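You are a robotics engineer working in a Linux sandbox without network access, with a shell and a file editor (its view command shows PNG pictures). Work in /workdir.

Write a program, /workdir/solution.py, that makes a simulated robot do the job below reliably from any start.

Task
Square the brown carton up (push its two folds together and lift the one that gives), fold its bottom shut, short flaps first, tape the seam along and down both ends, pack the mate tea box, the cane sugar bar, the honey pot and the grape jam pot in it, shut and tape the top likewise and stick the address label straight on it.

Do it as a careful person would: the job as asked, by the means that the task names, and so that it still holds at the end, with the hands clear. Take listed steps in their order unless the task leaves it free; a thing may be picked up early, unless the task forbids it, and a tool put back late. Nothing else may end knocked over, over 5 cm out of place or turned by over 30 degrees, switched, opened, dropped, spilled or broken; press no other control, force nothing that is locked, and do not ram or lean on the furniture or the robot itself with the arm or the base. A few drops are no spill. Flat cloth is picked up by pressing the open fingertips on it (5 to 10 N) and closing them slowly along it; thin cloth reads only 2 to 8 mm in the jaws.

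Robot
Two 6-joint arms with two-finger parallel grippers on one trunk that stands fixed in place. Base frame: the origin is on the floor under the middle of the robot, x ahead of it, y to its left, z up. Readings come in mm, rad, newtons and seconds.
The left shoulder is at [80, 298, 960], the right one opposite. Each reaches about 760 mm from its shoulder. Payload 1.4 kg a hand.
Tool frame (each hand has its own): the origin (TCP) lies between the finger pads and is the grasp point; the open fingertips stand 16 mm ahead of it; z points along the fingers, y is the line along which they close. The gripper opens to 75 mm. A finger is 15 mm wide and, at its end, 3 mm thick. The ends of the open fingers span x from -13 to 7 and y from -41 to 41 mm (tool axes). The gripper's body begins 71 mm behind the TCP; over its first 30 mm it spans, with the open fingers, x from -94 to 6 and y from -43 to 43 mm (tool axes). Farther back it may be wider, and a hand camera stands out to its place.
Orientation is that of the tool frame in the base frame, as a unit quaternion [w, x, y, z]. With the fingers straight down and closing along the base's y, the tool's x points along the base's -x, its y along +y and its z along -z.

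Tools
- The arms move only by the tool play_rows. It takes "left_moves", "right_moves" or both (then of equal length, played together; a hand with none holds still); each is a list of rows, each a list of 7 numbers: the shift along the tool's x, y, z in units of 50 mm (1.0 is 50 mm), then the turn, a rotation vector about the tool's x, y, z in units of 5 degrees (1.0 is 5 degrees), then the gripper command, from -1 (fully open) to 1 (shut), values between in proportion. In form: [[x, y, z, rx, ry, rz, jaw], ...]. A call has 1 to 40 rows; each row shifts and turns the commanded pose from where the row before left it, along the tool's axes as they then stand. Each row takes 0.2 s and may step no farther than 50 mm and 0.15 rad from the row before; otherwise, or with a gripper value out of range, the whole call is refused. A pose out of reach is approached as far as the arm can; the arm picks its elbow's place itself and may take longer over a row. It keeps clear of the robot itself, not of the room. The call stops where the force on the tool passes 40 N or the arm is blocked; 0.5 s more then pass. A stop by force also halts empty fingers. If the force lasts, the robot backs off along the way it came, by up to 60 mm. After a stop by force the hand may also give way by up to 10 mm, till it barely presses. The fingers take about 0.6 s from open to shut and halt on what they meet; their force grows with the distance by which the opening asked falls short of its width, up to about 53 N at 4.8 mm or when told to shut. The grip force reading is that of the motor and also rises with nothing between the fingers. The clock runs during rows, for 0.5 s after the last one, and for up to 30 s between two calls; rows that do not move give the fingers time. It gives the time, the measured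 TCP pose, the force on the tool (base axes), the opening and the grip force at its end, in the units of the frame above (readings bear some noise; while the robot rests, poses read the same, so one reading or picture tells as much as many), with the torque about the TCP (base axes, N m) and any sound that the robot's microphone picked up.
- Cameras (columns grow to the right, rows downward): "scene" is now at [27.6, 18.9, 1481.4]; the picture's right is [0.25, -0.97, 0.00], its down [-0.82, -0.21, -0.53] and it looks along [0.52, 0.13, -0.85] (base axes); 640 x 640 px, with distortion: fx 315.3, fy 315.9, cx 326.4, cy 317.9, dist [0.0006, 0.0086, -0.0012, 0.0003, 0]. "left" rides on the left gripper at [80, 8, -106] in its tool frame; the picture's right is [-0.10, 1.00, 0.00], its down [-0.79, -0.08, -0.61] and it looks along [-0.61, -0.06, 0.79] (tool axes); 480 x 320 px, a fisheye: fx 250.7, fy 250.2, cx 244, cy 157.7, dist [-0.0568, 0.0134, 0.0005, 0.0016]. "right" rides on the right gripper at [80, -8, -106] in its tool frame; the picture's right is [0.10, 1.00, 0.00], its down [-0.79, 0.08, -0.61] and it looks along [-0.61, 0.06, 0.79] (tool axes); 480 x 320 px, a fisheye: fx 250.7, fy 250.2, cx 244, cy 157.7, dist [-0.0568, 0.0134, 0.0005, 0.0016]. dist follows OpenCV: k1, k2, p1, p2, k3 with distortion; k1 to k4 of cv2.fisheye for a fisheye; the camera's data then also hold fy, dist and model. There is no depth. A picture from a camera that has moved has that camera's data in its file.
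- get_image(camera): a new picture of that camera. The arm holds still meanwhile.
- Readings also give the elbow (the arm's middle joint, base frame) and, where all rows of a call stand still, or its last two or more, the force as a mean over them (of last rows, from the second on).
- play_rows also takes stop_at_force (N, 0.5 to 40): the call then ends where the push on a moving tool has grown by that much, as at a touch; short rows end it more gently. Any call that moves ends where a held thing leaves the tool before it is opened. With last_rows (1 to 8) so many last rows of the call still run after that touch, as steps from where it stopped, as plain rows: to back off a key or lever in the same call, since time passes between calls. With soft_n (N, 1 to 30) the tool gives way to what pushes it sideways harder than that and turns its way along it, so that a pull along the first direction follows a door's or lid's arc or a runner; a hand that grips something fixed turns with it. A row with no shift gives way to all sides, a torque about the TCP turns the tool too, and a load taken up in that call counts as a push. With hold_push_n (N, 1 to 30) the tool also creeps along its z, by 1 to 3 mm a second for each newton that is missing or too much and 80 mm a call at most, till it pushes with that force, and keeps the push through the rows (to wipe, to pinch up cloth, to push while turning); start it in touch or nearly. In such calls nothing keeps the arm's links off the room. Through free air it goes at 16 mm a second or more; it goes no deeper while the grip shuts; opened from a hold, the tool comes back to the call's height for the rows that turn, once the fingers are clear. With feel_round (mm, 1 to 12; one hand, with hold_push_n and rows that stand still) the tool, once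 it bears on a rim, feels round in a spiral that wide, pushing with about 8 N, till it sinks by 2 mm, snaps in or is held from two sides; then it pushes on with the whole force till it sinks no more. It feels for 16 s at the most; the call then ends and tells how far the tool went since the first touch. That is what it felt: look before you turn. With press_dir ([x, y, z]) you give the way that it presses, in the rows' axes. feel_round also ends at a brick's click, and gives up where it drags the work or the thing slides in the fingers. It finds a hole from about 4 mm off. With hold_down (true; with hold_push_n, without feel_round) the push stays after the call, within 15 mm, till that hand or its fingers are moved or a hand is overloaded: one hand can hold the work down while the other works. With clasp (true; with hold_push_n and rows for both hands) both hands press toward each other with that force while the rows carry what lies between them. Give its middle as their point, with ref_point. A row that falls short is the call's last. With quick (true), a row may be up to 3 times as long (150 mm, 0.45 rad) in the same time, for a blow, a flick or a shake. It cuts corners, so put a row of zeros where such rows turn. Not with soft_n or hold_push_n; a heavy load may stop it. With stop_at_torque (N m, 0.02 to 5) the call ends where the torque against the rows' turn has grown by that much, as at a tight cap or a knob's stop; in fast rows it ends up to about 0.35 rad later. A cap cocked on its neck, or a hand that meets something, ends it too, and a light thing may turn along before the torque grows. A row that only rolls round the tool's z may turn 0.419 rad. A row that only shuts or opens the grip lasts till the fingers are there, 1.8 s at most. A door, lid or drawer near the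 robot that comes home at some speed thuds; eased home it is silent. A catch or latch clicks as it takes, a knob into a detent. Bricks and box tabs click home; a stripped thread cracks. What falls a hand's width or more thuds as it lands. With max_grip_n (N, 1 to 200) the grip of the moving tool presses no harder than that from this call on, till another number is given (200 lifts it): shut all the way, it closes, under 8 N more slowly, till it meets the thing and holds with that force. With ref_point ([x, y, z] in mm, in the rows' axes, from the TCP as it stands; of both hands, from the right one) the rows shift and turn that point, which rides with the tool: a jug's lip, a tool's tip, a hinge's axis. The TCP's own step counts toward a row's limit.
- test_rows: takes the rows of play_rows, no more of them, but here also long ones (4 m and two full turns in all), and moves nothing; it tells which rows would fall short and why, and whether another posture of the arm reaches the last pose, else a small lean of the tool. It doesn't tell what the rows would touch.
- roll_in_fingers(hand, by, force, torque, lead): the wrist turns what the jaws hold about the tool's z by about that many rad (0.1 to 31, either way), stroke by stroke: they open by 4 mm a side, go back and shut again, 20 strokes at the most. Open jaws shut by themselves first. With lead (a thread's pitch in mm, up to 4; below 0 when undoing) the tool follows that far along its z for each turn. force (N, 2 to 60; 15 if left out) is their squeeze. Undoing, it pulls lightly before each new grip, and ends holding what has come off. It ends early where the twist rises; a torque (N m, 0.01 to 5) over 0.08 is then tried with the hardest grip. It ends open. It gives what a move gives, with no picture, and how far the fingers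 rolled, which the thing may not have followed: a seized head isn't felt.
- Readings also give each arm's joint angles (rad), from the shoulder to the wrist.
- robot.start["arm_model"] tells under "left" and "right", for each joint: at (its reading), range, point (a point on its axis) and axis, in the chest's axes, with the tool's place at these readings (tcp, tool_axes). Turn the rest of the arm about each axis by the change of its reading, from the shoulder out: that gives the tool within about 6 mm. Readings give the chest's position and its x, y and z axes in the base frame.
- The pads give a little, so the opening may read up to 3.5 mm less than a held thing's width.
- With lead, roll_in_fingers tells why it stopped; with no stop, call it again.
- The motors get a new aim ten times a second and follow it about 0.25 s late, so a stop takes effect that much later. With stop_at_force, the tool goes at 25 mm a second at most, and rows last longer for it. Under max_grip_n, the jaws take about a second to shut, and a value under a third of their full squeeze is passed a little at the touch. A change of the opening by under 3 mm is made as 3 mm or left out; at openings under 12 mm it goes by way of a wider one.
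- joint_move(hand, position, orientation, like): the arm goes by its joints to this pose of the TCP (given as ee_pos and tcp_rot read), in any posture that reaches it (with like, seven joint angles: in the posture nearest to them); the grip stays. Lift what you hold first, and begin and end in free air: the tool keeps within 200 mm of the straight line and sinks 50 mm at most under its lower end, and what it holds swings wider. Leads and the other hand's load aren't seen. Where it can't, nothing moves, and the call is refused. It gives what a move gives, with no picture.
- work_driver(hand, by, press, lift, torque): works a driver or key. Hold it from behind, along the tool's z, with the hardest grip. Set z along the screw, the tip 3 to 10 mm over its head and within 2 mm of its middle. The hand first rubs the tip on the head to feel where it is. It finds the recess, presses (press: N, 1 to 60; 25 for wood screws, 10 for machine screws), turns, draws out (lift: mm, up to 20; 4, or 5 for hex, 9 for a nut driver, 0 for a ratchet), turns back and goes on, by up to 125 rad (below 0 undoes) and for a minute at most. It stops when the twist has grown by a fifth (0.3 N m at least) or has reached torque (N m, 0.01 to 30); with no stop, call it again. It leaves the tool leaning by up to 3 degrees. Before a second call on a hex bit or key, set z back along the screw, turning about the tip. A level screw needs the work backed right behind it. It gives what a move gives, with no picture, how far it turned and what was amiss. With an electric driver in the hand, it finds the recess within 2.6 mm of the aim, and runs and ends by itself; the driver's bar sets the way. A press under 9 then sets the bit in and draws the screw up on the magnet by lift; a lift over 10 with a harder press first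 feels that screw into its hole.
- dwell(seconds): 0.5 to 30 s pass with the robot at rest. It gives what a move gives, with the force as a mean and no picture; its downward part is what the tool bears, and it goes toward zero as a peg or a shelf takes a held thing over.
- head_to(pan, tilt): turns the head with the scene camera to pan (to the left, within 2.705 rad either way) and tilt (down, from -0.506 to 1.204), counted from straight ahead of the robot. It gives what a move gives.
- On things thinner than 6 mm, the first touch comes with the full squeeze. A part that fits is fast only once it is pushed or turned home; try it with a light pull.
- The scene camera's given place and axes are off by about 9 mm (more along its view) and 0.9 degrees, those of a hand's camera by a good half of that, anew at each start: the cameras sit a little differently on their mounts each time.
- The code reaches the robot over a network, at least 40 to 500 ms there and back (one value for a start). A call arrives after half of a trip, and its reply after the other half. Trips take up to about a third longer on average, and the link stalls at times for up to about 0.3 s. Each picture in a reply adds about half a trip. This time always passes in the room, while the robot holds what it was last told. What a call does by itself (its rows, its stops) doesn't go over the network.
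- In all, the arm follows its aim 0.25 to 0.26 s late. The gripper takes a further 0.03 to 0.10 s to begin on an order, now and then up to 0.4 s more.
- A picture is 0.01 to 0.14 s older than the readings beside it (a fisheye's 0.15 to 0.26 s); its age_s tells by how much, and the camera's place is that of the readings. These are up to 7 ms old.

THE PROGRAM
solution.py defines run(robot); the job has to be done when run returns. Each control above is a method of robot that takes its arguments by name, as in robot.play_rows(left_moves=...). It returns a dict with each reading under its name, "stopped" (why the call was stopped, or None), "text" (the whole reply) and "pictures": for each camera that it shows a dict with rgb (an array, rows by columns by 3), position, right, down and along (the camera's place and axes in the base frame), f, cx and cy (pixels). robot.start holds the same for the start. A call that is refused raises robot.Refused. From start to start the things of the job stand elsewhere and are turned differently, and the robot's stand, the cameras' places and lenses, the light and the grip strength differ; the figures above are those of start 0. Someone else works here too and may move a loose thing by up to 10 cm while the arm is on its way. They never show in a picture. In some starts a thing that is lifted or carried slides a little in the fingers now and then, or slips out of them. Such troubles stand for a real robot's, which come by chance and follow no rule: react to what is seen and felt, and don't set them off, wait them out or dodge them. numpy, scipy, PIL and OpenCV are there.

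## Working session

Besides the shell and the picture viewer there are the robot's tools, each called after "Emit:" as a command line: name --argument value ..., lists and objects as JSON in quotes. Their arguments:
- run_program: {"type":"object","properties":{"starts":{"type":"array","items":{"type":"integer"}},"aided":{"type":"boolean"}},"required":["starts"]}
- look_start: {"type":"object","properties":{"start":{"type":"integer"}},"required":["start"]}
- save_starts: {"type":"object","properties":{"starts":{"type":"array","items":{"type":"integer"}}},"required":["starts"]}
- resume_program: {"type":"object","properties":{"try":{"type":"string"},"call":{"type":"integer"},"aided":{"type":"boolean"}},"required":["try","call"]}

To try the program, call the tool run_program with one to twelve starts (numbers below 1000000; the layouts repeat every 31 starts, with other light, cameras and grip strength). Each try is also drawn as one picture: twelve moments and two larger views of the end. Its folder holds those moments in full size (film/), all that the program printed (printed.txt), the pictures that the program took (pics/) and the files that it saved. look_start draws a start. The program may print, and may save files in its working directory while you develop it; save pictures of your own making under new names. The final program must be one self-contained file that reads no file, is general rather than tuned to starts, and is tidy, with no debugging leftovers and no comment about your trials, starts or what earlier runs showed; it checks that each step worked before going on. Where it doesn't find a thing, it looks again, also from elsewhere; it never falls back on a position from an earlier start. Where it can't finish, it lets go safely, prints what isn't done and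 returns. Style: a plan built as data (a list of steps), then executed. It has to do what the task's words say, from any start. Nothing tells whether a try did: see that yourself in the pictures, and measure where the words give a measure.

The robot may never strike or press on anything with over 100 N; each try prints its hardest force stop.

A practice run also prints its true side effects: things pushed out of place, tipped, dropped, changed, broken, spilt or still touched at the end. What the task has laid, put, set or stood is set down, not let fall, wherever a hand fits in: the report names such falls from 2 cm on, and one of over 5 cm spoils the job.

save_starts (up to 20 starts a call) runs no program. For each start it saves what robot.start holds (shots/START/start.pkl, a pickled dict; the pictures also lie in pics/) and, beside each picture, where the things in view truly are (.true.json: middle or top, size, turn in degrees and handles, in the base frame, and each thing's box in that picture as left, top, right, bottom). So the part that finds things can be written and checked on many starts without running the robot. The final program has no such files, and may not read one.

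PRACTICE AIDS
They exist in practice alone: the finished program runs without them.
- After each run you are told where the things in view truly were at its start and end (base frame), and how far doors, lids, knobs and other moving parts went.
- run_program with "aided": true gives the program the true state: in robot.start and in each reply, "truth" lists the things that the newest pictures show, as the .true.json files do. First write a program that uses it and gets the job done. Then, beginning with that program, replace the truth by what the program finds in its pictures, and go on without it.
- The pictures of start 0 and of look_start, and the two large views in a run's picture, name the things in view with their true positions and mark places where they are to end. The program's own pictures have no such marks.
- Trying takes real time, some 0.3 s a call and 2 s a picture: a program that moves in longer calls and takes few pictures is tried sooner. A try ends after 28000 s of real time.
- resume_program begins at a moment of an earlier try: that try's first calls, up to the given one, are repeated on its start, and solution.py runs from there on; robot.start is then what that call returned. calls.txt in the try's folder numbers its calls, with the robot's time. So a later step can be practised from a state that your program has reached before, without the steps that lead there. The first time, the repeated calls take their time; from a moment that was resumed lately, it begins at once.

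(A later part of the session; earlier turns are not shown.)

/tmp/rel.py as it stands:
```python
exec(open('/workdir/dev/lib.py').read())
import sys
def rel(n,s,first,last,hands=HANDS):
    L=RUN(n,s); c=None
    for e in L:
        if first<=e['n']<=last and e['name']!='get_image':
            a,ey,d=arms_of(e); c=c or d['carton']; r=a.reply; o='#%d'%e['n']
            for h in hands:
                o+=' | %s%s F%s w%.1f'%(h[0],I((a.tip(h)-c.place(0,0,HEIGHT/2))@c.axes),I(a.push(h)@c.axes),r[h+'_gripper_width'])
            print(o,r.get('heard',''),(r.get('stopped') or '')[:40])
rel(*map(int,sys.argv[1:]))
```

```bash
cd /workdir; sed -n 215,313p src/60_plans.py; cat src/72_carton_steps.py
```

```text
            hinge, along, normal = now.flap(index, angle)
            stations[hand].append((hinge + along * out + normal * gap + aside, axes, obstacles + now.boxes(skip=[4 + index]),
                                   (lean / 20) ** 2 * 0.2 + ((tilt - angle / 4) / 20) ** 2 * 0.3))
    paths = pair_paths(stations, opening=44, roomy=25)
    for hand, path in paths.items():
        path.pushing = np.array([loaded(hand, q, -carton.flap(flaps[hand], angle)[2] * (1.5 + angle / 55) * (gap < 5))
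                                 for q, (angle, _, gap) in zip(path.q, stops)])
    return effort(paths.values()), paths


# The angles of the first long flap; and those of the second, with the fingertips' distance from its hinge and face, and their push.
FIRST_FLAP = (0, 0, 15, 30, 42, 50, 60, 68)
SECOND_FLAP = ((0, 61, 30, 0), (0, 61, 8, 0), (3, 61, 0, 0), (12, 61, 0, 0), (18, 62, 0, 3.5), (26, 64, 0, 5), (35, 67, 0, 6),
               (45, 69, 0, 6.5), (57, 69, 0, 6.5), (70, 68, 0, 6.5), (84, 65, 0, 6.5), (92, 62, 0, 7))


def long_flap_paths(carton, obstacles):
    """One hand turns the first long flap while the other keeps both short ones down and then pushes the second."""
    turner, helper, first, second = "left", "right", 2, 3
    away, level = carton.wall(second)[1], carton.folded({0: 90, 1: 90})
    begun = [angle * (angle > 8) for angle in carton.upper]
    lean, swing = grid((0, -8, -16), (-10, 0, 10))
    axes = pointing(bearing(-carton.axes[:, 0]) + swing, 46, lean, 180)
    point = carton.place(-63, -swing, HEIGHT / 2 - 10)
    bridge = Path(helper, [(point + away * aside + Z * high, axes, obstacles, abs(lean + 8) / 30 + abs(swing) / 15)
                           for aside, high in ((0, 110), (0, 35), (0, 0), (20, 0), (30, 110))], 10, rigid=True)
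    stations = []
    for step, angle in enumerate(np.maximum(FIRST_FLAP, begun[first]), -1):
        near = [bridge.balls(3)] if step < 4 else []
        near += [level.folded({second: a}).boxes()[4 + second] for a in (20, 40, 60, 80)] * (step == 4)
        now = level.folded({first: angle, second: 90 if step > 4 else begun[second]})
        stations.append(pinch_station(now, first, obstacles + near, range(50, 81, 5), (-95, -85), 52 * (step < 0), [4 + first]))
    turn = Path(turner, stations, 6, rigid=True, roomy=10)
    tilt, lean, roll, place = grid((30, 45, 60), range(-45, 46, 15), range(0, 360, 45), range(-60, 61, 30))
    axes, stations = pointing(bearing(-away), tilt, lean, roll), []
    stops = [(max(angle, begun[second]), *rest) for angle, *rest in SECOND_FLAP]
    for angle, out, gap, _ in stops:
        now = level.folded({first: 50, second: angle})
        hinge, along, normal = now.flap(second, angle)
        point = hinge + along * out + normal * (2 + gap) + carton.axes[:, 0] * place[:, None]
        stations.append((touching(point, normal, axes), axes, obstacles + [turn.balls(5)] + now.boxes(work=[4 + second]),
                         (lean / 30) ** 2 * 0.2 + ((tilt - 45) / 20) ** 2 * 0.3 + abs(place) / 200 + 2 * (roll > 0)))
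    push = Path(helper, stations, 0, rigid=True, roomy=10)
    push.stops = stops
    return effort([bridge, turn, push]), bridge, turn, push


def cheapest(options, good, tries=99):
    """The first plan that costs no more than `good`, else the best of those tried."""
    best = None
    for _, plan in zip(range(tries), options):
        best = plan if best is None or plan[0] < best[0] else best
        if best[0] <= good:
            break
    return best


def sound(plan, what):
    if plan[0] > 20:
        raise Trouble(f"there is no room or reach to {what}")
    return plan[1:]


def closing_places(things, lower):
    """Places where the flaps can be folded, the best first; `lower` is the angle of the flaps that the carton stands on."""
    places = [standing(x, y, yaw, lower=[lower] * 4) for x, y, yaw in
              zip(*grid(range(430, 506, 15), range(-75, 46, 20), (-68, -76) if lower else (-64, -72)))]
    return sorted(places, key=lambda place: things.crowding(place, 50, 70) + norm(place.centre[:2] - vec(450, -15)) / 60
                  + place.axes[0, 0] * bool(lower))


def standing_path(tube, goal, obstacles, slope):
    """One hand scoops the lying tube's upper flap up till it lines up with the fingers, pinches it and stands the tube up."""
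    def edge(carton):
        hinge, along, _ = carton.flap(2, 0)
        return hinge + along * FLAP

    lifted = pitched(tube, slope)
    states = carried(lifted, goal.but(corner=tube.corner))
    stations = pinch_stations(states, 2, FLOOR + obstacles, range(-70, 71, 10), range(-60, 61, 30))
    scoop = []
    for (point, axes, _, dislike), part, above in zip(stations[:1] + stations[1:2] * 3, (0, 0, 0, 0.4), (14, 14, 26, 26)):
        now = pitched(tube, slope * part)
        scoop.append((point + edge(now) - edge(lifted) + lifted.axes[:, 1] * above, axes,
                      FLOOR + obstacles + now.boxes(skip=[6]), dislike))
    cost, path = easiest(Path(hand, scoop + stations[1:], 56, rigid=True, roomy=14) for hand in HANDS)
    return cost + slope / 20 + tight(min(carton.room(obstacles) for carton in states[2:]) + 3), path, states


def standing_plan(tube, things):
    """Stands the lying tube bottom up, if possible where its flaps can be folded."""
    goals = closing_places(things, 0)[:8:4]
    goals += [goals[0].but(axes=rot_z(bearing(tube.axes[:, 0])))]
    return cheapest((standing_path(tube, goal, things, slope) for goal in goals for slope in (20, 30, 40)), 3.5)


def lies_well(flat, things):
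    cost, _, states = squaring_paths(flat, things)
    return cost < 5 and standing_plan(states[-1], things)[0] < 6
# ---------------------------------------------------------------- steps with the carton
# Every step looks at how things stand, does what is missing and checks it, so that it can be tried again.

FOLD_HEIGHTS, FINGER_END = (7, 8, 6.2, 7.5, 6.6), 3
PUSH_INSETS = (0, 5, -2, 9, 3)
CLASP_FORCE = 6.5


def pinch(arms, *hands):
    arms.grip(0, *hands)
    if min(map(arms.opening, hands)) < 1:
        raise Trouble("the fingers missed the flap")


def touch_table(arms, goals):
    """Brings the fingertips down to postures at the table's top, slowly at the end."""
    above, below = ({hand: backed(hand, q, Z * (TABLE + high - place_of(hand, q)[2])) for hand, q in goals.items()}
                    for high in (18, -1))
    arms.play(above, 12)
    arms.settle(above, 2.5)
    arms.play({hand: loaded(hand, q, -Z * 2) for hand, q in below.items()}, 4)


def shift_flat(job):
    """Pushes the flat carton about until there is room to open it and stand it up."""
    arms, stuck = job.arms, 0
    for _ in range(6):
        if job.carton.corner > 35 or lies_well(job.carton, job.around()):
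            return
        path, states = sound(nudging_plan(job.carton, job.around(), 3 * stuck), "shift the flat carton")
        hand = path.hand
        arms.begin({hand: path.q[0]}, job.everything(), 0)
        job.expect(states[-1])
        touch_table(arms, {hand: path.q[1]})
        for q in path.q[2:-1]:
            arms.play({hand: loaded(hand, backed(hand, q, -Z * 5), -Z * 2)}, 10)
            if norm(arms.tip(hand) - place_of(hand, q)) > 40:
                stuck += 1
                arms.relax(hand)
                arms.shift({hand: Z * 40})
                break
        else:
            arms.play({hand: path.q[-1]}, 12)
        job.look_at_carton()


def square_up(job):
    """One hand stops the first fold; the other lifts the second and pushes harder and harder, till the carton opens.

    That fold gives only to a push on its crease. So the lifting hand sets one finger on the table, and is opened
    just so far that the other one stands at that height."""
    arms, flat = job.arms, job.carton
    if flat.corner > 35:
        return
    paths, states = sound(squaring_paths(flat, job.around()), "square the carton up")
    stopper, lifter = "left", "right"
    lean, slope, _ = np.abs(forward(lifter, paths[lifter].q[2])[1][2])
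    opening = (FOLD_HEIGHTS[job.attempt % len(FOLD_HEIGHTS)] - 4 * lean) / slope - 2 * FINGER_END

    def squeeze(step, force, pace=7):
        carton, q = states[step], paths[lifter].q[step]
        diagonal = unit(carton.axes @ (X * LENGTH + heading(carton.corner) * WIDTH))
        if step < 3:
            q = loaded(lifter, backed(lifter, q, Z * (level - place_of(lifter, q)[2])), -Z * 1.5)
        arms.play({stopper: loaded(stopper, paths[stopper].q[step], diagonal * vec(force, force, 0) - Z * (4 + force / 4)),
                   lifter: loaded(lifter, q, -diagonal * force)}, pace)
        return norm(arms.tip(stopper) - arms.tip(lifter)) - opening / 2

    def gives(first):
        span = first
        for force in range(9, 24, 2):
            before, span = span, squeeze(3, force, 10)
            if before - span > 3.5 or first - span > 18:
                return True
        return False

    arms.begin({hand: path.q[0] for hand, path in paths.items()}, job.everything(), 0)
    arms.grip(opening, lifter)
    job.expect(states[-1])
    touch_table(arms, {hand: path.q[1] for hand, path in paths.items()})
    level = arms.tip(lifter)[2]
    squeeze(2, 3)
    if squeeze(2, 7) < LENGTH + WIDTH * np.cos(flat.corner * DEG) - 16:
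        raise Trouble("a finger missed its fold")
    span = squeeze(3, 7)
    opened = flat.corner > 8 or gives(span)
    for step, force in enumerate((6, 5, 4, 4, 4, 1, 0, 0), 4) if opened else ((3, 3), (2, 0), (1, 0)):
        squeeze(step, force, 9)
    along = flat.axes[:, 0]
    arms.shift({stopper: Z * 70 - along * 20, lifter: Z * 70 + along * 15})
    if job.look_at_carton().corner <= 35:
        raise Trouble("the carton stayed flat")


def carry(job, path, states):
    """Follows a path that ends with one posture for each state of the carton and one for leaving it."""
    arms, hand = job.arms, path.hand
    arms.begin({hand: path.q[0]}, job.everything(), max(48, path.opening))
    job.expect(states[-1])
    arms.play({hand: path.q[1:-len(states)]}, 10)
    pinch(arms, hand)
    arms.play({hand: [loaded(hand, q, Z * 1.3) for q in path.q[-len(states):-2]]}, 12)
    arms.play({hand: loaded(hand, path.q[-2], -Z)}, 6)
    arms.relax(hand)
    arms.grip(40, hand)
    arms.play({hand: path.q[-1]}, 12)
    carton = job.look_at_carton()
    if carton.axes[:, 2] @ states[-1].axes[:, 2] < 0.9:
        raise Trouble("the carton did not come along")


def stand_bottom_up(job):
    if job.carton.axes[2, 2] < 0.7:
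        carry(job, *sound(standing_plan(job.carton, job.around()), "stand the carton up"))


def true_up(job):
    """Card springs back, so the corners are bent well past square before the carton is left square."""
    arms, tube, things = job.arms, job.carton, job.around()
    if abs(tube.corner - 90) < (10 if job.attempt else 5):
        return

    def through(place, swing, corner):
        bent = place.but(corner=corner, axes=rot_z(swing) @ goal.axes, upper=[0] * 4)
        return shaping_paths([tube] + slid(tube, bent)[:-1] + [bent] + slid(bent, goal.but(corner=86)), things)

    goal, = sound(closing_place(job), "fold the flaps")
    plans = (through(place, swing, corner) for corner in (152, 144) for place in (goal, tube) for swing in (-40, -55, -25))
    paths, states = sound(cheapest(plans, 4), "true the carton up")
    arms.begin({hand: paths[hand].q[0] for hand in HANDS}, job.everything(), 44)
    job.expect(states[-1])
    arms.play({hand: paths[hand].q[1] for hand in HANDS}, 12)
    pinch(arms, *HANDS)
    for step in range(2, len(states) + 1):
        arms.play({hand: paths[hand].q[step] for hand in HANDS}, 12)
    arms.relax(*HANDS)
    arms.grip(40, *HANDS)
    arms.play({hand: paths[hand].q[-1] for hand in HANDS}, 12)
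    if abs(job.look_at_carton().corner - 90) >= 10:
        raise Trouble("the carton is not square")


def awkwardness(job, place, slack=0):
    """How hard it is to fold the flaps and to pack the goods that are still to go in, here or `slack` farther from the arm."""
    def packing(name, hand):
        farther = place.but(centre=place.centre + heading(bearing(place.centre - arm_base(hand))) * slack)
        return packing_path(name, vec(480, 380 * SIDE[hand], 0), farther, [])[0]

    things = job.around()
    efforts = [packing(name, HANDS[name in POTS]) for name in GOODS if name not in job.packed and place.is_taped()]
    return max([long_flap_paths(place, FLOOR + things)[0], *efforts]) + things.crowding(place, 25, 55)


def closing_place(job):
    places = closing_places(job.around(), 90 * job.carton.is_taped())
    return cheapest(((awkwardness(job, place) + awkwardness(job, place, 14) / 10, place) for place in places), 4.5, 14)


def slide_to(job, goal):
    carry(job, *sound(carrying_path(job.carton, goal, job.around(), [2, 3], 0), "slide the carton"))


def bring_within_reach(job):
    """Slides the open carton to where it can be packed and shut."""
    job.carton = job.carton.facing()
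    here = awkwardness(job, job.carton) if job.carton.seam_gap() > 64 else 0
    if here > 4.5:
        there, place = closing_place(job)
        if there < here - 2:
            slide_to(job, place)


def fold_short_flaps(job):
    arms, carton = job.arms, job.carton
    if min(carton.upper[:2]) > 60 or max(carton.upper[2:]) > 25:
        return
    paths, = sound(short_flap_paths(carton, FLOOR + job.around()), "fold the short flaps")
    arms.begin({hand: paths[hand].q[0] for hand in HANDS}, job.everything(), 44)
    job.expect(carton.folded({0: 78, 1: 78}))
    arms.play({hand: paths[hand].pushing[1:-3] for hand in HANDS}, 10)
    arms.play({hand: paths[hand].q[-3:] for hand in HANDS}, 12)
    if min(job.look_at_carton().upper[:2]) <= 60:
        raise Trouble("a short flap stands open")


def push_flap(arms, carton, push, inset, hold):
    """The right hand pushes the second long flap in, while the left one holds the carton against that.

    The fingertips would slip over the edge or down to the hinge, so they touch before they push, and are steered."""
    first, *touch = (backed("right", q, -Z * inset) for q in push.q[1:4])
    arms.play({"right": first}, 10)
    arms.settle({"right": first}, 2.5)
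    arms.play({"right": touch}, 6)
    trim = -inset
    for q, (angle, out, _, force) in zip(push.q[4:], push.stops[4:]):
        hinge, along, _ = carton.flap(3, angle)
        against = carton.flap(3, angle - 15 * (angle < 80))[2] * force
        arms.press({"right": loaded("right", backed("right", q, along * trim), -against),
                    "left": loaded("left", hold, against * vec(0.75, 0.75, 0) - Z * 6)}, {"right": q, "left": hold}, 7)
        miss = out + 1 - inset - norm(np.cross(arms.tip("right") - hinge, carton.axes[:, 0]))
        trim = np.clip(trim + 0.6 * miss, -20, 12)


def fold_long_flaps(job):
    """Folds both long flaps in so far that they spring back no wider than a hand can span."""
    arms, carton = job.arms, job.carton
    if carton.seam_gap() <= 64:
        return
    bridge, turn, push = sound(long_flap_paths(carton, FLOOR + job.around()), "fold the long flaps")
    bridged = max(carton.upper[2:]) < 25

    def turning(step, force=vec(0, 0, -6)):
        return loaded("left", turn.q[step + 1], force)

    arms.begin({"left": turn.q[0]}, job.everything(), 44)
    job.expect(carton.folded({0: 87, 1: 87, 2: 40, 3: 48}))
    arms.play({"left": turn.q[1]}, 12)
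    pinch(arms, "left")
    if bridged:
        arms.travel("right", bridge.q[0], job.everything(), 10)
        arms.play({"right": [bridge.q[1]] + [loaded("right", q, -Z * 4, vec(-45, 0, -30)) for q in bridge.q[2:4]]}, 10)
    arms.press({"left": [turning(step) for step in range(4)]}, {"left": turn.q[4]}, 8)
    if bridged:
        arms.play({"right": bridge.q[4]}, 12)
    arms.press({"left": turning(4)}, {"left": turn.q[5]}, 8)
    job.carton = carton.folded({0: 90, 1: 90, 2: 50})
    arms.travel("right", push.q[0], job.everything(), 0)
    push_flap(arms, carton, push, PUSH_INSETS[job.attempt], turn.q[5])
    arms.play({"left": [turning(5, -Z * 3), turning(6, -Z * 3)]}, 8)
    arms.play({"left": turn.q[6:3:-1]}, 8)
    arms.play({"right": [push.q[9], push.q[8], backed("right", push.q[7], Z * 20), backed("right", push.q[7], Z * 70)]}, 10)
    arms.relax("left")
    arms.grip(26, "left")
    arms.shift({"left": carton.flap(2, 42)[1] * 15 - arms.pose("left")[1][:, 2] * 40 + Z * 15})
    if job.look_at_carton().seam_gap() > 64:
        raise Trouble("a long flap stands open")


def upend(job):
    """Both hands clasp the carton that stands bottom up, and swing it on to its end."""
    arms = job.arms
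    if job.carton.axes[2, 2] > -0.7:
        return
    paths, states = sound(upending_plan(job.carton, job.around()), "turn the carton over")
    walls, trim, pads = facing_flaps(states[-1], 1), dict.fromkeys(HANDS, vec(0, 0, 0)), {}
    for hand, wall in walls.items():
        pads[hand] = TIP + Y * FULL_OPENING / 2 * np.sign(forward(hand, paths[hand].q[2])[1][:, 1] @ states[0].wall(wall)[1])

    def clasp(step, force, lift):
        """Soft wrists buckle under a hard squeeze, so it is light and the hands are kept opposite each other."""
        goals = {hand: paths[hand].q[step + 2] for hand in HANDS}
        normals = {hand: states[step].wall(walls[hand])[1] for hand in HANDS}
        arms.play({hand: loaded(hand, backed(hand, q, trim[hand]), Z * lift - normals[hand] * force, pads[hand])
                   for hand, q in goals.items()}, 10)
        for hand, q in goals.items():
            miss = place_of(hand, q) - arms.tip(hand)
            trim[hand] = trim[hand] + (miss - normals[hand] * (miss @ normals[hand])) * 0.4 * (lift > 0)
        if norm(arms.tip("left", pads["left"]) - arms.tip("right", pads["right"])) < WIDTH - 10:
            raise Trouble("the carton slipped from between the hands")

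    arms.begin({hand: paths[hand].q[0] for hand in HANDS}, job.everything(), FULL_OPENING)
    job.expect(states[-1])
    arms.play({hand: paths[hand].q[1] for hand in HANDS}, 12)
    arms.settle({hand: paths[hand].q[1] for hand in HANDS}, 2.5)
    last = len(states) - 1
    lifting = [(step, CLASP_FORCE, 0.65 * (step < 7)) for step in range(1, last)]
    for stage in [(0, 1, 0), (0, CLASP_FORCE, 0), *lifting, (last, CLASP_FORCE, -1), (last, 0, 0)]:
        clasp(*stage)
    arms.play({hand: paths[hand].q[-2:] for hand in HANDS}, 12)
    if job.look_at_carton().axes[2, 2] < -0.7:
        raise Trouble("the carton fell back")


def set_on_bottom(job):
    if job.carton.axes[2, 2] < 0.7:
        carry(job, *sound(righting_plan(job.carton, job.around()), "set the carton on its bottom"))
```

```bash
cd /workdir; cat src/70_job.py src/78_label_steps.py src/80_plan.py src/66_label_plans.py
```

```text
# ---------------------------------------------------------------- keeping track of things

TABLE_SPOTS = np.column_stack(grid((420, 620), (-450, -150, 150, 450)))


class Job:
    """The robot, and what it knows of the things on the table."""

    def __init__(self, arms, eyes):
        self.arms, self.eyes = arms, eyes
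        self.poses, self.table, self.carton, self.guesses = {}, None, None, []
        self.gun_home = self.gun_ready = self.label_on = None
        self.packed, self.attempt = [], 0

    def around(self, *skip):
        skip += tuple(load.name for load in self.arms.load.values() if load)
        return Bench({name: pose for name, pose in self.poses.items() if name not in skip}, *self.table)

    def everything(self, *skip):
        return FLOOR + self.around(*skip) + self.carton.boxes() if self.carton else UNKNOWN_ROOM

    def park(self):
        for hand in sorted(HANDS, key=lambda hand: -self.arms.tip(hand)[2]):
            self.arms.park(hand, self.everything())

    def expect(self, *states):
        """Notes how the carton should stand after the next move, and how else it may."""
        self.guesses = [*states, self.carton]

    def look_at_carton(self):
        self.carton = (self.guesses or [self.carton])[0]
        self.park()
        self.carton, self.guesses = self.eyes.carton(self.guesses or [self.carton]), []
        return self.carton

    def views(self, near):
        """Pictures of the table: from the head, and then from above its parts, beginning at `near`."""
        self.park()
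        yield self.eyes.look()
        for spot in sorted([near, *TABLE_SPOTS], key=lambda spot: norm(spot - near)):
            cost, path = easiest(vantage_path(hand, self.eyes.mounts[hand], spot, self.everything())
                                 for hand in HANDS if not self.arms.load[hand])
            if cost < 10:
                self.arms.begin({path.hand: path.q[0]}, self.everything(), FULL_OPENING)
                yield self.eyes.look(path.hand)

    def locate(self, name):
        for view in self.views(self.poses.get(name, vec(500, 0))[:2]):
            sights = find_things(view, [name], self.carton, self.poses)
            if sights:
                self.poses |= sights
                return sights[name]
        raise Trouble(f"the {name} is nowhere to be seen")

    def confirm(self, name, hand, within):
        """Finds a thing's pose more exactly from the hand that is about to take it."""
        pose, shown = LOOKS[name].confirm(self.eyes.look(hand), self.poses[name])
        if shown < 0.2 or norm(pose[:2] - self.poses[name][:2]) > within:
            raise Trouble(f"the {name} is not where it was")
        self.poses[name] = pose


def survey(job):
    """Calibrates the arms and cameras on the things that lie about, and finds them all."""
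    arms, eyes = job.arms, job.eyes

    def take_stock(view):
        sights = find_things(view, LOOKS)
        if "flat" not in sights:
            raise Trouble("the flat carton is not to be seen")
        x, y, yaw = sights["flat"] = right_way_round(view, sights["flat"])
        job.poses = {name: pose for name, pose in sights.items() if name != "flat"} | {"leaflet": find_leaflet(view)}
        job.table, job.carton = find_table(view), lying(vec(x, y, 0) - heading(yaw) * WIDTH / 2, yaw, 2)
        return sights

    job.park()
    arms.call("head_to", pan=HEAD_PANS[job.attempt % len(HEAD_PANS)], tilt=HEAD_TILT)
    views = [eyes.raw("scene")]
    sights = take_stock(views[0])
    for hand in HANDS:
        for posture in SURVEY_POSTURES[hand]:
            arms.travel(hand, vec(*posture) * DEG, job.everything())
            views.append(eyes.raw(hand))
        arms.park(hand, job.everything())
    if eyes.calibrate(views, {name: sights[name] for name in LANDMARKS if name in sights}) < 0.3:
        raise Trouble("the cameras do not agree on where things are")
    for name in sorted(LOOKS.keys() - take_stock(eyes.look()).keys()):
        job.locate(name)
# ---------------------------------------------------------------- steps with the label

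PINCH_HEIGHTS = (0, -4, 3, -7, 0)


def find_label_on_carton(job):
    """Notes the label's pose, and gives its place on the carton's top."""
    job.park()
    view = job.eyes.look()
    carton = job.carton = fit_carton(view, job.carton)[2].shut()
    pose, shown = STUCK_LABEL.find(view, carton.centre[:2] - 90, carton.centre[:2] + 90)
    if shown < 0.3:
        raise Trouble("the label is not on the carton")
    yaw = bearing(carton.axes[:, 0])
    job.label_on = vec(*pose[:2], yaw + wrap(pose[2] - yaw, 180))
    return (pose[:2] - carton.centre[:2]) @ carton.axes[:2, :2]


def straightened(job, hand, postures):
    """The label may turn in the fingers as it comes off; these postures are turned back by what is seen of that."""
    carton, tip = job.carton, job.arms.tip(hand)
    middle = tip + carton.axes[:, 1] * (LABEL_ASIDE - (tip - carton.centre) @ carton.axes[:, 1])
    turn, shown = fit_held_label(job.eyes.look(), middle, bearing(carton.axes[:, 0]))
    if shown < 0.15 and job.arms.opening(hand) < 0.1:
        raise Trouble("the fingers missed the label")
    back = rot_z(-turn * (shown > 0.35 and abs(turn) > 3))
    return [nearest(hand, place_of(hand, q), back @ forward(hand, q)[1]) for q in postures]


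def followed(hand, postures, before, after):
    """The postures that keep their place on the carton, which has moved."""
    turn = after.axes @ before.axes.T
    return [nearest(hand, after.centre + turn @ (place_of(hand, q) - before.centre), turn @ forward(hand, q)[1]) for q in postures]


def peel_label(job, hand, postures):
    """The lower finger has to pass under the label's free end, so the hand is kept low on its way in."""
    arms = job.arms
    above, before, there = (backed(hand, q, Z * PINCH_HEIGHTS[job.attempt]) for q in postures[:3])
    arms.begin({hand: above}, job.everything(), 34)
    arms.play({hand: before}, 10)
    arms.settle({hand: before})
    arms.play({hand: backed(hand, there, -Z * 3)}, 8)
    arms.settle({hand: there})
    arms.grip(0, hand)
    arms.play({hand: postures[3:]}, 8)


def stick_label(job):
    """Peels the label off its feeder and lays it on the carton's top."""
    arms = job.arms
    if job.attempt:
        with suppress(Trouble):
            find_label_on_carton(job)
    if job.label_on is not None:
        return
    carton, pose = job.look_at_carton().shut(), job.locate("label")
    obstacles = FLOOR + job.around("label") + solids("label", pose)[:1]
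    lay, pin = sound(cheapest((label_paths(pose, carton, obstacles, berth) for berth in (12, 6, 0)), 12), "stick the label on")
    hand, helper, (peeling, sticking) = lay.hand, pin.hand, np.split(lay.q, [len(PEELING)])
    peel_label(job, hand, peeling)
    job.carton = job.eyes.carton([carton]).shut()
    sticking, pinning = followed(hand, sticking, carton, job.carton), followed(helper, pin.q, carton, job.carton)
    arms.travel(hand, sticking[0], job.everything(), pace=25, trailing=DROOPING_LABEL)
    arms.play({hand: sticking[1]}, 8)
    arms.settle({hand: sticking[1]})
    sticking = straightened(job, hand, sticking)
    for q in sticking[1:6]:
        arms.play({hand: q}, 8)
        arms.settle({hand: q})
    arms.play({hand: loaded(hand, sticking[5], -Z * 1.5)}, 6)
    arms.travel(helper, pinning[0], job.everything(), 0)
    arms.play({helper: pinning[1]}, 12)
    arms.settle({helper: pinning[1]}, 3)
    arms.play({helper: [pinning[2], loaded(helper, pinning[2], -Z * 8)]}, 6)
    arms.grip(10, hand)
    with suppress(FellShort):
        arms.play({hand: sticking[6:]}, 6)
    arms.relax(helper)
    arms.shift({helper: Z * 60})
    find_label_on_carton(job)


def smooth_label(job):
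    arms, before = job.arms, find_label_on_carton(job)
    wipe, hold = sound(wiping_paths(job.label_on, job.carton.shut(), FLOOR + job.around()), "smooth the label down")
    hand, helper = wipe.hand, hold.hand
    arms.begin({hand: wipe.q[0], helper: hold.q[0]}, job.everything(), 0)
    arms.play({helper: [hold.q[1], loaded(helper, hold.q[1], -Z * 12)]}, 8)
    for above, first, last, off in wipe.q.reshape(-1, 4, 6):
        arms.play({hand: [above, first, loaded(hand, first, -Z * 7)]}, 8)
        arms.play({hand: [loaded(hand, q, -Z * 4.5) for q in (first, last)] + [off]}, 8)
    arms.relax(helper)
    arms.shift({hand: Z * 40, helper: Z * 50})
    if norm(find_label_on_carton(job) - before) > 6:
        raise Trouble("the label slid under the fingers")


def check_label(job):
    if abs(wrap(job.label_on[2] - bearing(job.carton.axes[:, 0]), 180)) > 10:
        raise Trouble("the label is not straight")
# ---------------------------------------------------------------- the plan
# Each stage is a list of steps. After a trouble the hands are freed, and the stage is gone through anew.

SHUTTING = [bring_within_reach, fold_short_flaps, fold_long_flaps]
TAPING = [turn_for_taping, ready_gun, tape_seam]
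PLAN = [("find the things", [survey]),
        ("lay the tape gun ready", [turn_gun]),
        ("make room for the work", [clear_away]),
        ("square the carton up", [shift_flat, square_up, stand_bottom_up, true_up]),
        ("fold the bottom shut", SHUTTING),
        ("tape the bottom", TAPING + [note_bottom_taped]),
        ("turn the carton over", [put_gun_aside, upend, set_on_bottom]),
        *[("pack the " + name, [bring_within_reach, partial(pack, name=name)]) for name in GOODS],
        ("fold the top shut", SHUTTING),
        ("tape the top", TAPING),
        ("put the tape gun back", [put_gun_aside, put_gun_back]),
        ("stick the label on", [stick_label, smooth_label]),
        ("make sure that the label is straight", [check_label])]
ATTEMPTS = 5


def draw_off(job, hand):
    """Takes a hand off whatever it was at; it keeps hold of a load."""
    arms, load = job.arms, job.arms.load[hand]
    if load and not load.is_held(arms.opening(hand)):
        job.poses[load.name], arms.load[hand] = vec(*arms.tip(hand)[:2], 0), None
    if arms.is_parked(hand):
        return
    arms.relax(hand)
    if arms.load[hand]:
        arms.shift({hand: Z * np.clip(TABLE + 300 - arms.tip(hand, load.centre)[2], 0, 200)})
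    else:
        opening = arms.opening(hand)
        arms.grip(min(opening + 30 * (opening > 1), FULL_OPENING), hand, max_grip_n=200)
        arms.shift({hand: Z * 35 - arms.pose(hand)[1][:, 2] * 50})


def free_hands(job):
    """Takes the hands off their work, puts back what they hold and parks them."""
    arms = job.arms
    for hand in sorted(HANDS, key=lambda hand: not arms.load[hand]):
        draw_off(job, hand)
    for hand, load in list(arms.load.items()):
        if isinstance(load, GunGrip):
            lay_gun(job, job.gun_home if job.gun_ready is None else job.gun_ready)
        elif load:
            set_down(job, hand, load.way_back)
    job.park()


def take_stock_again(job):
    if job.carton and job.label_on is None:
        job.look_at_carton()
        job.poses |= find_things(job.eyes.look(), job.poses, job.carton, job.poses)


def succeeds(job, steps, what):
    try:
        for step in steps:
            step(job)
    except Exception as trouble:
        print(f"Trouble in trying to {what}: {trouble}.")
        return False
    return True


def run(robot):
    arms = Arms(robot)
    job = Job(arms, Eyes(arms))
    for number, (what, steps) in enumerate(PLAN):
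        for job.attempt in range(ATTEMPTS):
            if succeeds(job, [free_hands, take_stock_again] * bool(job.attempt) + steps, what):
                break
        else:
            succeeds(job, [free_hands], "free the hands")
            print("Not done:", "; ".join(what for what, _ in PLAN[number:]) + ".")
            return
    print("The carton is packed, taped and labelled.")
# ---------------------------------------------------------------- ways of handling the label
# Its stops tell how far the fingertips are behind and above their grip on the label, and their slope.

FEEDER_TOP, LABEL_ASIDE = TABLE + 75, 28
PEELING = ((54, 8, 12), (22, -2, 12), (0, 0, 12), (0, 9, 12), (4, 26, 12), (19, 46, 12), (40, 71, 12))
STICKING = ((0, 100, 18), (-6, 65, 18), (-6, 45, 18), (-4, 25, 20), (0, 10, 22), (3, 4, 24), (12, 5, 24), (25, 6, 24),
            (45, 15, 24), (53, 60, 24))
WIPING = [(0, x, x) for x in (42, 20, -2, -24, -46)] + [(y, 44, -48) for y in (0, -23, 23)]
DROOPING_LABEL = np.array([(x, 0, z, 30) for x in (-15, 15) for z in (50, 90)], float)


def label_paths(pose, carton, obstacles, berth):
    """One hand peels the label off by its free end and lays it on the carton, far end first; the other pins it there.

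    At the feeder it gives the carton this berth."""
    swing, roll, more = grid(range(-75, 76, 15), (90, 270), (0, 8, 16, 24))
    grip = np.column_stack([np.full(len(swing), -43), -swing * 0.3, np.zeros(len(swing))])
    dislike, near = (swing / 30) ** 2 + more / 10, obstacles + carton.boxes(work=range(4, 8), by=FINGERS)

    def attitude(yaw, slope):
        """The pads slope along the label only; tipped sideways, it would stick with a ridge."""
        return rot_z(yaw) @ rot_y(np.minimum(slope / np.cos(swing * DEG), slope + 12)) @ pointing(swing, 90, 0, roll)

    def stations(middle, yaw, stops, more, near):
        return [(middle + grip @ rot_z(yaw).T - heading(yaw) * back + Z * high, attitude(yaw, slope + more), near, dislike)
                for back, high, slope in stops]

    wide = Box(carton.centre, vec(LENGTH, WIDTH, HEIGHT) + CARD + 2 * berth, carton.axes)
    both = (stations(vec(*pose[:2], FEEDER_TOP - 1), pose[2], PEELING, more, obstacles + [wide])
            + stations(carton.place(0, LABEL_ASIDE, TOP), bearing(carton.axes[:, 0]), STICKING, 0, near))
    _, lay = easiest(Path(hand, both, 14, stride=360, roomy=10, rigid=True) for hand in HANDS)
    head, tilt, roll = grid(range(0, 360, 45), (0, 15, 30), range(0, 360, 90))
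    axes, near = pointing(head, tilt, 0, roll), obstacles + carton.boxes(work=range(4, 8)) + [lay.balls(k) for k in (-5, -2, -1)]
    pin = Path(OTHER[lay.hand], [(carton.place(35, LABEL_ASIDE, TOP + high), axes, near, tilt / 30)
                                 for high in (60, 16, 0)], 0, roomy=26, rigid=True)
    return effort([lay, pin]), lay, pin


def wiping_paths(pose, carton, obstacles):
    """The shut fingertips of one hand press the label on, dab by dab and then in strokes; the other holds the carton down."""
    tilt, roll = grid((10, 25, 40), (90, 270))
    axes, near = pointing(pose[2], tilt, 0, roll), obstacles + carton.boxes(work=range(4, 8))
    stations = [(vec(*pose[:2], carton.centre[2] + TOP + high) + rot_z(pose[2]) @ vec(x, y, 0), axes, near, abs(tilt - 25) / 30)
                for y, first, last in WIPING for x, high in ((first, 16), (first, 0), (last, 0), (last, 16))]
    head, tilt, roll, x, y = grid(range(0, 360, 45), (10, 25, 40), range(0, 360, 90), (-90, -45, 0, 45, 90), (-55, 55))
    spots, axes, options = carton.place(x, y, TOP + 2), pointing(head, tilt, 0, roll), []
    for hand in HANDS:
        wipe = Path(hand, stations, 0, roomy=10, rigid=True)
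        clear = near + [wipe.balls(step) for step in (-7, -6, -3, -2)]
        hold = Path(OTHER[hand], [(spots + Z * high, axes, clear, tilt / 60) for high in (45, 0)], 0, roomy=25, rigid=True)
        options.append((effort([wipe, hold]), wipe, hold))
    return cheapest(options, 0)
```

```bash
cd /workdir; cat dev/_f.py; sed -n 1,219p src/20_arm.py | sed -n 60,219p; cat dev/_r.py | head -c 600; cat dev/mk.sh
```

```text
_send=Arms.send
def _s(self,aims,**o):
    names=[f.name for f in traceback.extract_stack()]
    if 'fold_long_flaps' in names and 'press' in names and 'right' in aims and len(aims['right'])>12:
        c=JOB.carton; n=len(aims['right'])
        for a in range(0,n,3):
            _send(self,{h:v[a:a+3] for h,v in aims.items()},**o)
    else: _send(self,aims,**o)
Arms.send=_s
    return (shoulder, elbow, wrist, centre), (base, pitched, yawed, yawed @ rot_x(q[..., 5]) @ rot_y(90))


def forward(hand, q):
    points, frames = links(hand, q)
    return points[3] + frames[3] @ WRIST_TO_TCP, frames[3]


def place_of(hand, q, at=TIP):
    point, axes = forward(hand, q)
    return point + axes @ at


def inverse(hand, point, axes, at=TIP):
    """Joint angles that bring the tool's point `at` to a pose, and their margin to the limits (degrees)."""
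    c = point - axes @ (WRIST_TO_TCP + at) - arm_base(hand)
    q0 = np.arctan2(c[..., 1], c[..., 0])
    m = rot_z(-q0 / DEG) @ axes @ rot_y(-90)
    q4 = np.arcsin(np.clip(m[..., 1, 0], -1, 1))
    pitch = np.arctan2(-m[..., 2, 0], m[..., 0, 0])
    rest = rot_z(-q4 / DEG) @ rot_y(-pitch / DEG) @ m
    q5 = np.arctan2(rest[..., 2, 1], rest[..., 1, 1])
    out = np.hypot(c[..., 0], c[..., 1]) - 20 - WRIST_LINK * np.cos(pitch)
    up = c[..., 2] + WRIST_LINK * np.sin(pitch)
    span = np.hypot(out, up)
    bend = np.arccos(np.clip((span ** 2 - UPPER_ARM ** 2 - FOREARM ** 2) / (2 * UPPER_ARM * FOREARM), -1, 1))
    q1 = np.arctan2(out, up) - np.arctan2(FOREARM * np.sin(bend), UPPER_ARM + FOREARM * np.cos(bend))
    q2 = bend + FOREARM_BEND
    q = np.stack([q0, q1, q2, pitch - q1 - q2 + np.pi / 2, q4, q5], -1)
    return q, np.minimum(joint_margin(q - OFFSET[hand]), (UPPER_ARM + FOREARM - 4 - span) * 0.6)


def joint_limits(hand, margin):
    return JOINT_LOW + (vec(0, 0, 23, 0, 0, 0) + margin) * DEG + OFFSET[hand], JOINT_HIGH - margin * DEG + OFFSET[hand]


def within_reach(hand, q, margin=1.5):
    return np.clip(q, *joint_limits(hand, margin))


def nearest(hand, point, axes, at=TIP):
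    """As inverse, but the attitude gives way where a joint is at its limit or the hand would meet the trunk."""
    def miss(q):
        reached, attitude = forward(hand, q)
        return np.r_[reached + attitude @ at - point, 15 * (attitude - axes).ravel(), min(0, clearance(hand, q, 0, []) + 3)]

    return least_squares(miss, within_reach(hand, inverse(hand, point, axes, at)[0], 3), bounds=joint_limits(hand, 3)).x


def backed(hand, q, by):
    point, axes = forward(hand, q)
    return nearest(hand, point + axes @ TIP + by, axes)


def touching(point, normal, axes):
    """Where the middle of the shut fingertips is when they touch a face at this point."""
    return point + normal * (np.abs(normal @ axes) @ vec(8, 2.5, 0))[..., None]


def joint_margin(q):
    return np.minimum(q - JOINT_LOW, JOINT_HIGH - q).min(-1) / DEG


def jacobian(hand, q, point):
    """Speed (m/rad) of a point that rides with the tool, above the tool's rate of turn."""
    (shoulder, elbow, wrist, centre), (base, pitched, yawed, _) = links(hand, q)
    origins = np.array([arm_base(hand), shoulder, elbow, wrist, centre, centre])
    axes = np.array([Z, base[:, 1], base[:, 1], base[:, 1], pitched[:, 2], yawed[:, 0]])
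    return np.vstack([np.cross(axes, point - origins).T / 1000, axes.T])


def loaded(hand, q, force, at=TIP):
    """The joint command under which the soft arm stands at q and pushes with this force."""
    point, axes = forward(hand, q)
    return q + jacobian(hand, q, point + axes @ at)[:3].T @ force / STIFFNESS


def body(hand, q, opening, extra=None):
    """Centres and radii of spheres that fill the fingers, the hand, what it holds and the arm."""
    fingers = np.repeat(FINGER_BALLS, 2, axis=0)
    fingers[:, 1] = (fingers[:, 1] + opening / 2) * np.tile([1, -1], len(FINGER_BALLS))
    tool = np.vstack([fingers, PALM_BALLS] + ([] if extra is None else [extra]))
    (shoulder, elbow, wrist, centre), (_, pitched, _, axes) = links(hand, q)
    riding = centre[..., None, :] + (tool[:, :3] + WRIST_TO_TCP) @ np.swapaxes(axes, -1, -2)
    arm = [centre + 45 * pitched[..., 2], centre + pitched @ vec(5, 0, 76), wrist + 25 * pitched[..., 2], wrist]
    arm += [wrist + (elbow - wrist) * t for t in (0.25, 0.5, 0.75, 1)]
    arm += [elbow + (shoulder - elbow) * t for t in (0.25, 0.5)]
    return np.concatenate([riding, np.stack(arm, -2)], -2), np.r_[tool[:, 3], 34, 34, 36, 38, 40, 42, 45, 50, 50, 50]


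def clearance(hand, q, opening, obstacles, extra=None):
    centres, radii = body(hand, q, opening, extra)
    least = np.full(centres.shape[:-2], 200.0)
    for obstacle in obstacles:
        gap = obstacle.distance(centres) - radii
        least = np.minimum(least, gap[..., obstacle.work:].min(-1))
    for part in TRUNK:
        least = np.minimum(least, (part.distance(centres) - radii)[..., :-2].min(-1))
    return least


def strain(margin, gap, roomy=22):
    """How poor a posture is: 0 with ample room, 1 with little, over 20 out of reach or in collision."""
    return (np.maximum(0, 1 - margin / 14) ** 2 * 2 + 40 * (margin < 2.5) + 10 * np.maximum(0, -margin)
            + np.maximum(0, 1 - gap / roomy) ** 2 * 3 + 20 * (gap < 0))


class Path:
    """The easiest joint path through stations of (points, attitudes to choose from, obstacles, dislike).

    A rigid path makes the same choice at every station. Its strain is that of its worst posture."""

    def __init__(self, hand, stations, opening=0, at=TIP, extra=None, stride=35, roomy=22, rigid=False):
        self.hand, self.opening, self.extra = hand, opening, extra
        solved = [inverse(hand, point, axes.reshape(-1, 3, 3), at) for point, axes, _, _ in stations]
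        least = np.min([margin for _, margin in solved], axis=0) if rigid else None
        layers = []
        for (q, margin), (_, _, obstacles, dislike) in zip(solved, stations):
            reach = least if rigid else margin
            keep = np.flatnonzero(reach >= min(2.5, reach.max()))
            cost = strain(margin[keep], clearance(hand, q[keep], opening, obstacles, extra), roomy)
            layers.append((q[keep], keep, cost, cost + (dislike + np.zeros(len(q)))[keep]))
        total, back = layers[0][3], []
        for (before, *_), (q, _, _, cost) in zip(layers, layers[1:]):
            if rigid:
                back.append(np.arange(len(q)))
                total = total + cost + 30 * (np.abs(q - before).max(-1) > stride * DEG)
            else:
                jump = np.abs(q[:, None] - before[None]).max(-1) / DEG / stride
                through = total + jump ** 2 + 30 * (jump > 1)
                back.append(through.argmin(1))
                total = through.min(1) + cost
        picks = [int(total.argmin())]
        for step in back[::-1]:
            picks.insert(0, step[picks[0]])
        self.q = np.array([layer[0][i] for layer, i in zip(layers, picks)])
        self.picks = [int(layer[1][i]) for layer, i in zip(layers, picks)]
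        self.cost = total.min() / len(layers)
        self.strain = max(layer[2][i] for layer, i in zip(layers, picks))
        self.strain += 30 * (np.abs(np.diff(self.q, axis=0)) > stride * DEG).any()

    def balls(self, index):
        centres, radii = body(self.hand, self.q[index], self.opening, self.extra)
        return Balls(centres, radii + 6)


def pair_paths(stations, **options):
    """Paths for both hands through their stations that also keep the arms apart."""
    def beside(hand, other):
        return Path(hand, [(point, axes, obstacles + [other.balls(i)], dislike) for i, (point, axes, obstacles, dislike)
                           in enumerate(stations[hand])], **options)

    pairs = []
    for first in HANDS:
        second = beside(OTHER[first], Path(first, stations[first], **options))
        pairs.append({first: beside(first, second), OTHER[first]: second})
        pairs[-1][OTHER[first]] = beside(OTHER[first], pairs[-1][first])
    return min(pairs, key=lambda pair: sum(path.strain + path.cost for path in pair.values()))


RESUMES= [{'tag': '146', 'n': 183, 'aim': {'left': [0.6257789819616933, -0.207103581296176, 1.7327445945021536, 1.305520461102432, 0.00418340549805377, 0.09644520917419595], 'right': [-0.6635075495397922, -0.21395428231102534, 1.7331923749901632, 1.2876137397074319, 0.015408017796597446, -0.026651536346070943]}, 'asked': {'left': 44.0, 'right': 44.0}, 'reply': {'stopped': None, 'time_s': 361.5, 'left_ee_pos': [251.3, 443.4, 1047.5], 'left_tcp_rot': [0.143, -0.26, 0.953, 0.056], 'left_ft_force': [0.9, 2.0, -0.1], 'left_torque': [-0.01, -0.03, 0.0], 'left_gripper_width': 43.5, 'left_grasp_force'#!/bin/bash
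# mk.sh files... : src + harness + files + stdin -> solution.py
cd /workdir; (cat src/*.py dev/harness.py "$@"; cat) > solution.py; python3 -m py_compile solution.py; date +%T
```

```bash
cd /workdir; OMP_NUM_THREADS=1 python3 /tmp/rel.py 119 146 192 999 | head -60
```

```text
#192 | l[-92 37 31] F[3 2 -6] w2.6 | r[-2 -114 64] F[0 1 0] w0.0  
#193 | l[-92 37 31] F[3 2 -6] w2.6 | r[-2 -94 60] F[0 1 -1] w0.0  
#194 | l[-92 37 31] F[3 2 -6] w2.6 | r[-1 -72 59] F[0 1 0] w0.0  
#195 | l[-92 35 31] F[3 0 -7] w2.6 | r[-1 -66 65] F[0 3 0] w0.0  
#196 | l[-91 34 30] F[3 -3 -7] w2.6 | r[-2 -54 75] F[0 4 0] w0.0  
#197 | l[-91 35 30] F[2 -3 -7] w2.6 | r[-2 -42 72] F[0 6 -2] w0.0  
#198 | l[-91 36 30] F[0 -3 -6] w2.6 | r[-3 -30 66] F[0 6 -5] w0.0  
#199 | l[-91 37 30] F[1 -2 -6] w2.6 | r[-4 -17 56] F[0 5 -6] w0.0  
#200 | l[-92 37 30] F[0 -1 -6] w2.6 | r[-5 -8 45] F[0 4 -7] w0.0  
#201 | l[-92 37 30] F[1 0 -6] w2.6 | r[-6 -6 36] F[0 3 -8] w0.0  
#202 | l[-93 38 29] F[1 0 -6] w2.6 | r[-7 -8 22] F[0 1 -8] w0.0  
#203 | l[-93 38 30] F[1 1 -6] w2.6 | r[-7 -8 14] F[1 0 -7] w0.0  
#204 | l[-90 28 16] F[0 0 -2] w2.6 | r[-5 -11 12] F[0 0 -7] w0.0  
#205 | l[-89 41 39] F[-1 -1 0] w2.6 | r[-4 -14 9] F[0 1 -7] w0.0  
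#206 | l[-89 42 39] F[-1 -1 0] w2.6 | r[-2 -39 117] F[1 0 1] w0.0  
#207 | l[-89 41 39] F[0 0 0] w2.6 | r[-2 -39 117] F[1 0 1] w0.0  
#208 | l[-89 41 39] F[0 0 0] w25.6 | r[-2 -39 117] F[1 0 1] w0.0  
#209 | l[-122 18 81] F[-2 -1 1] w25.6 | r[-2 -39 117] F[1 0 1] w0.0  
#210 | l[-122 18 81] F[-2 -1 1] w25.6 | r[292 -371 114] F[0 0 -1] w0.0  
#211 | l[-485 43 111] F[0 0 0] w25.6 | r[292 -371 114] F[0 0 -1] w0.0  
```

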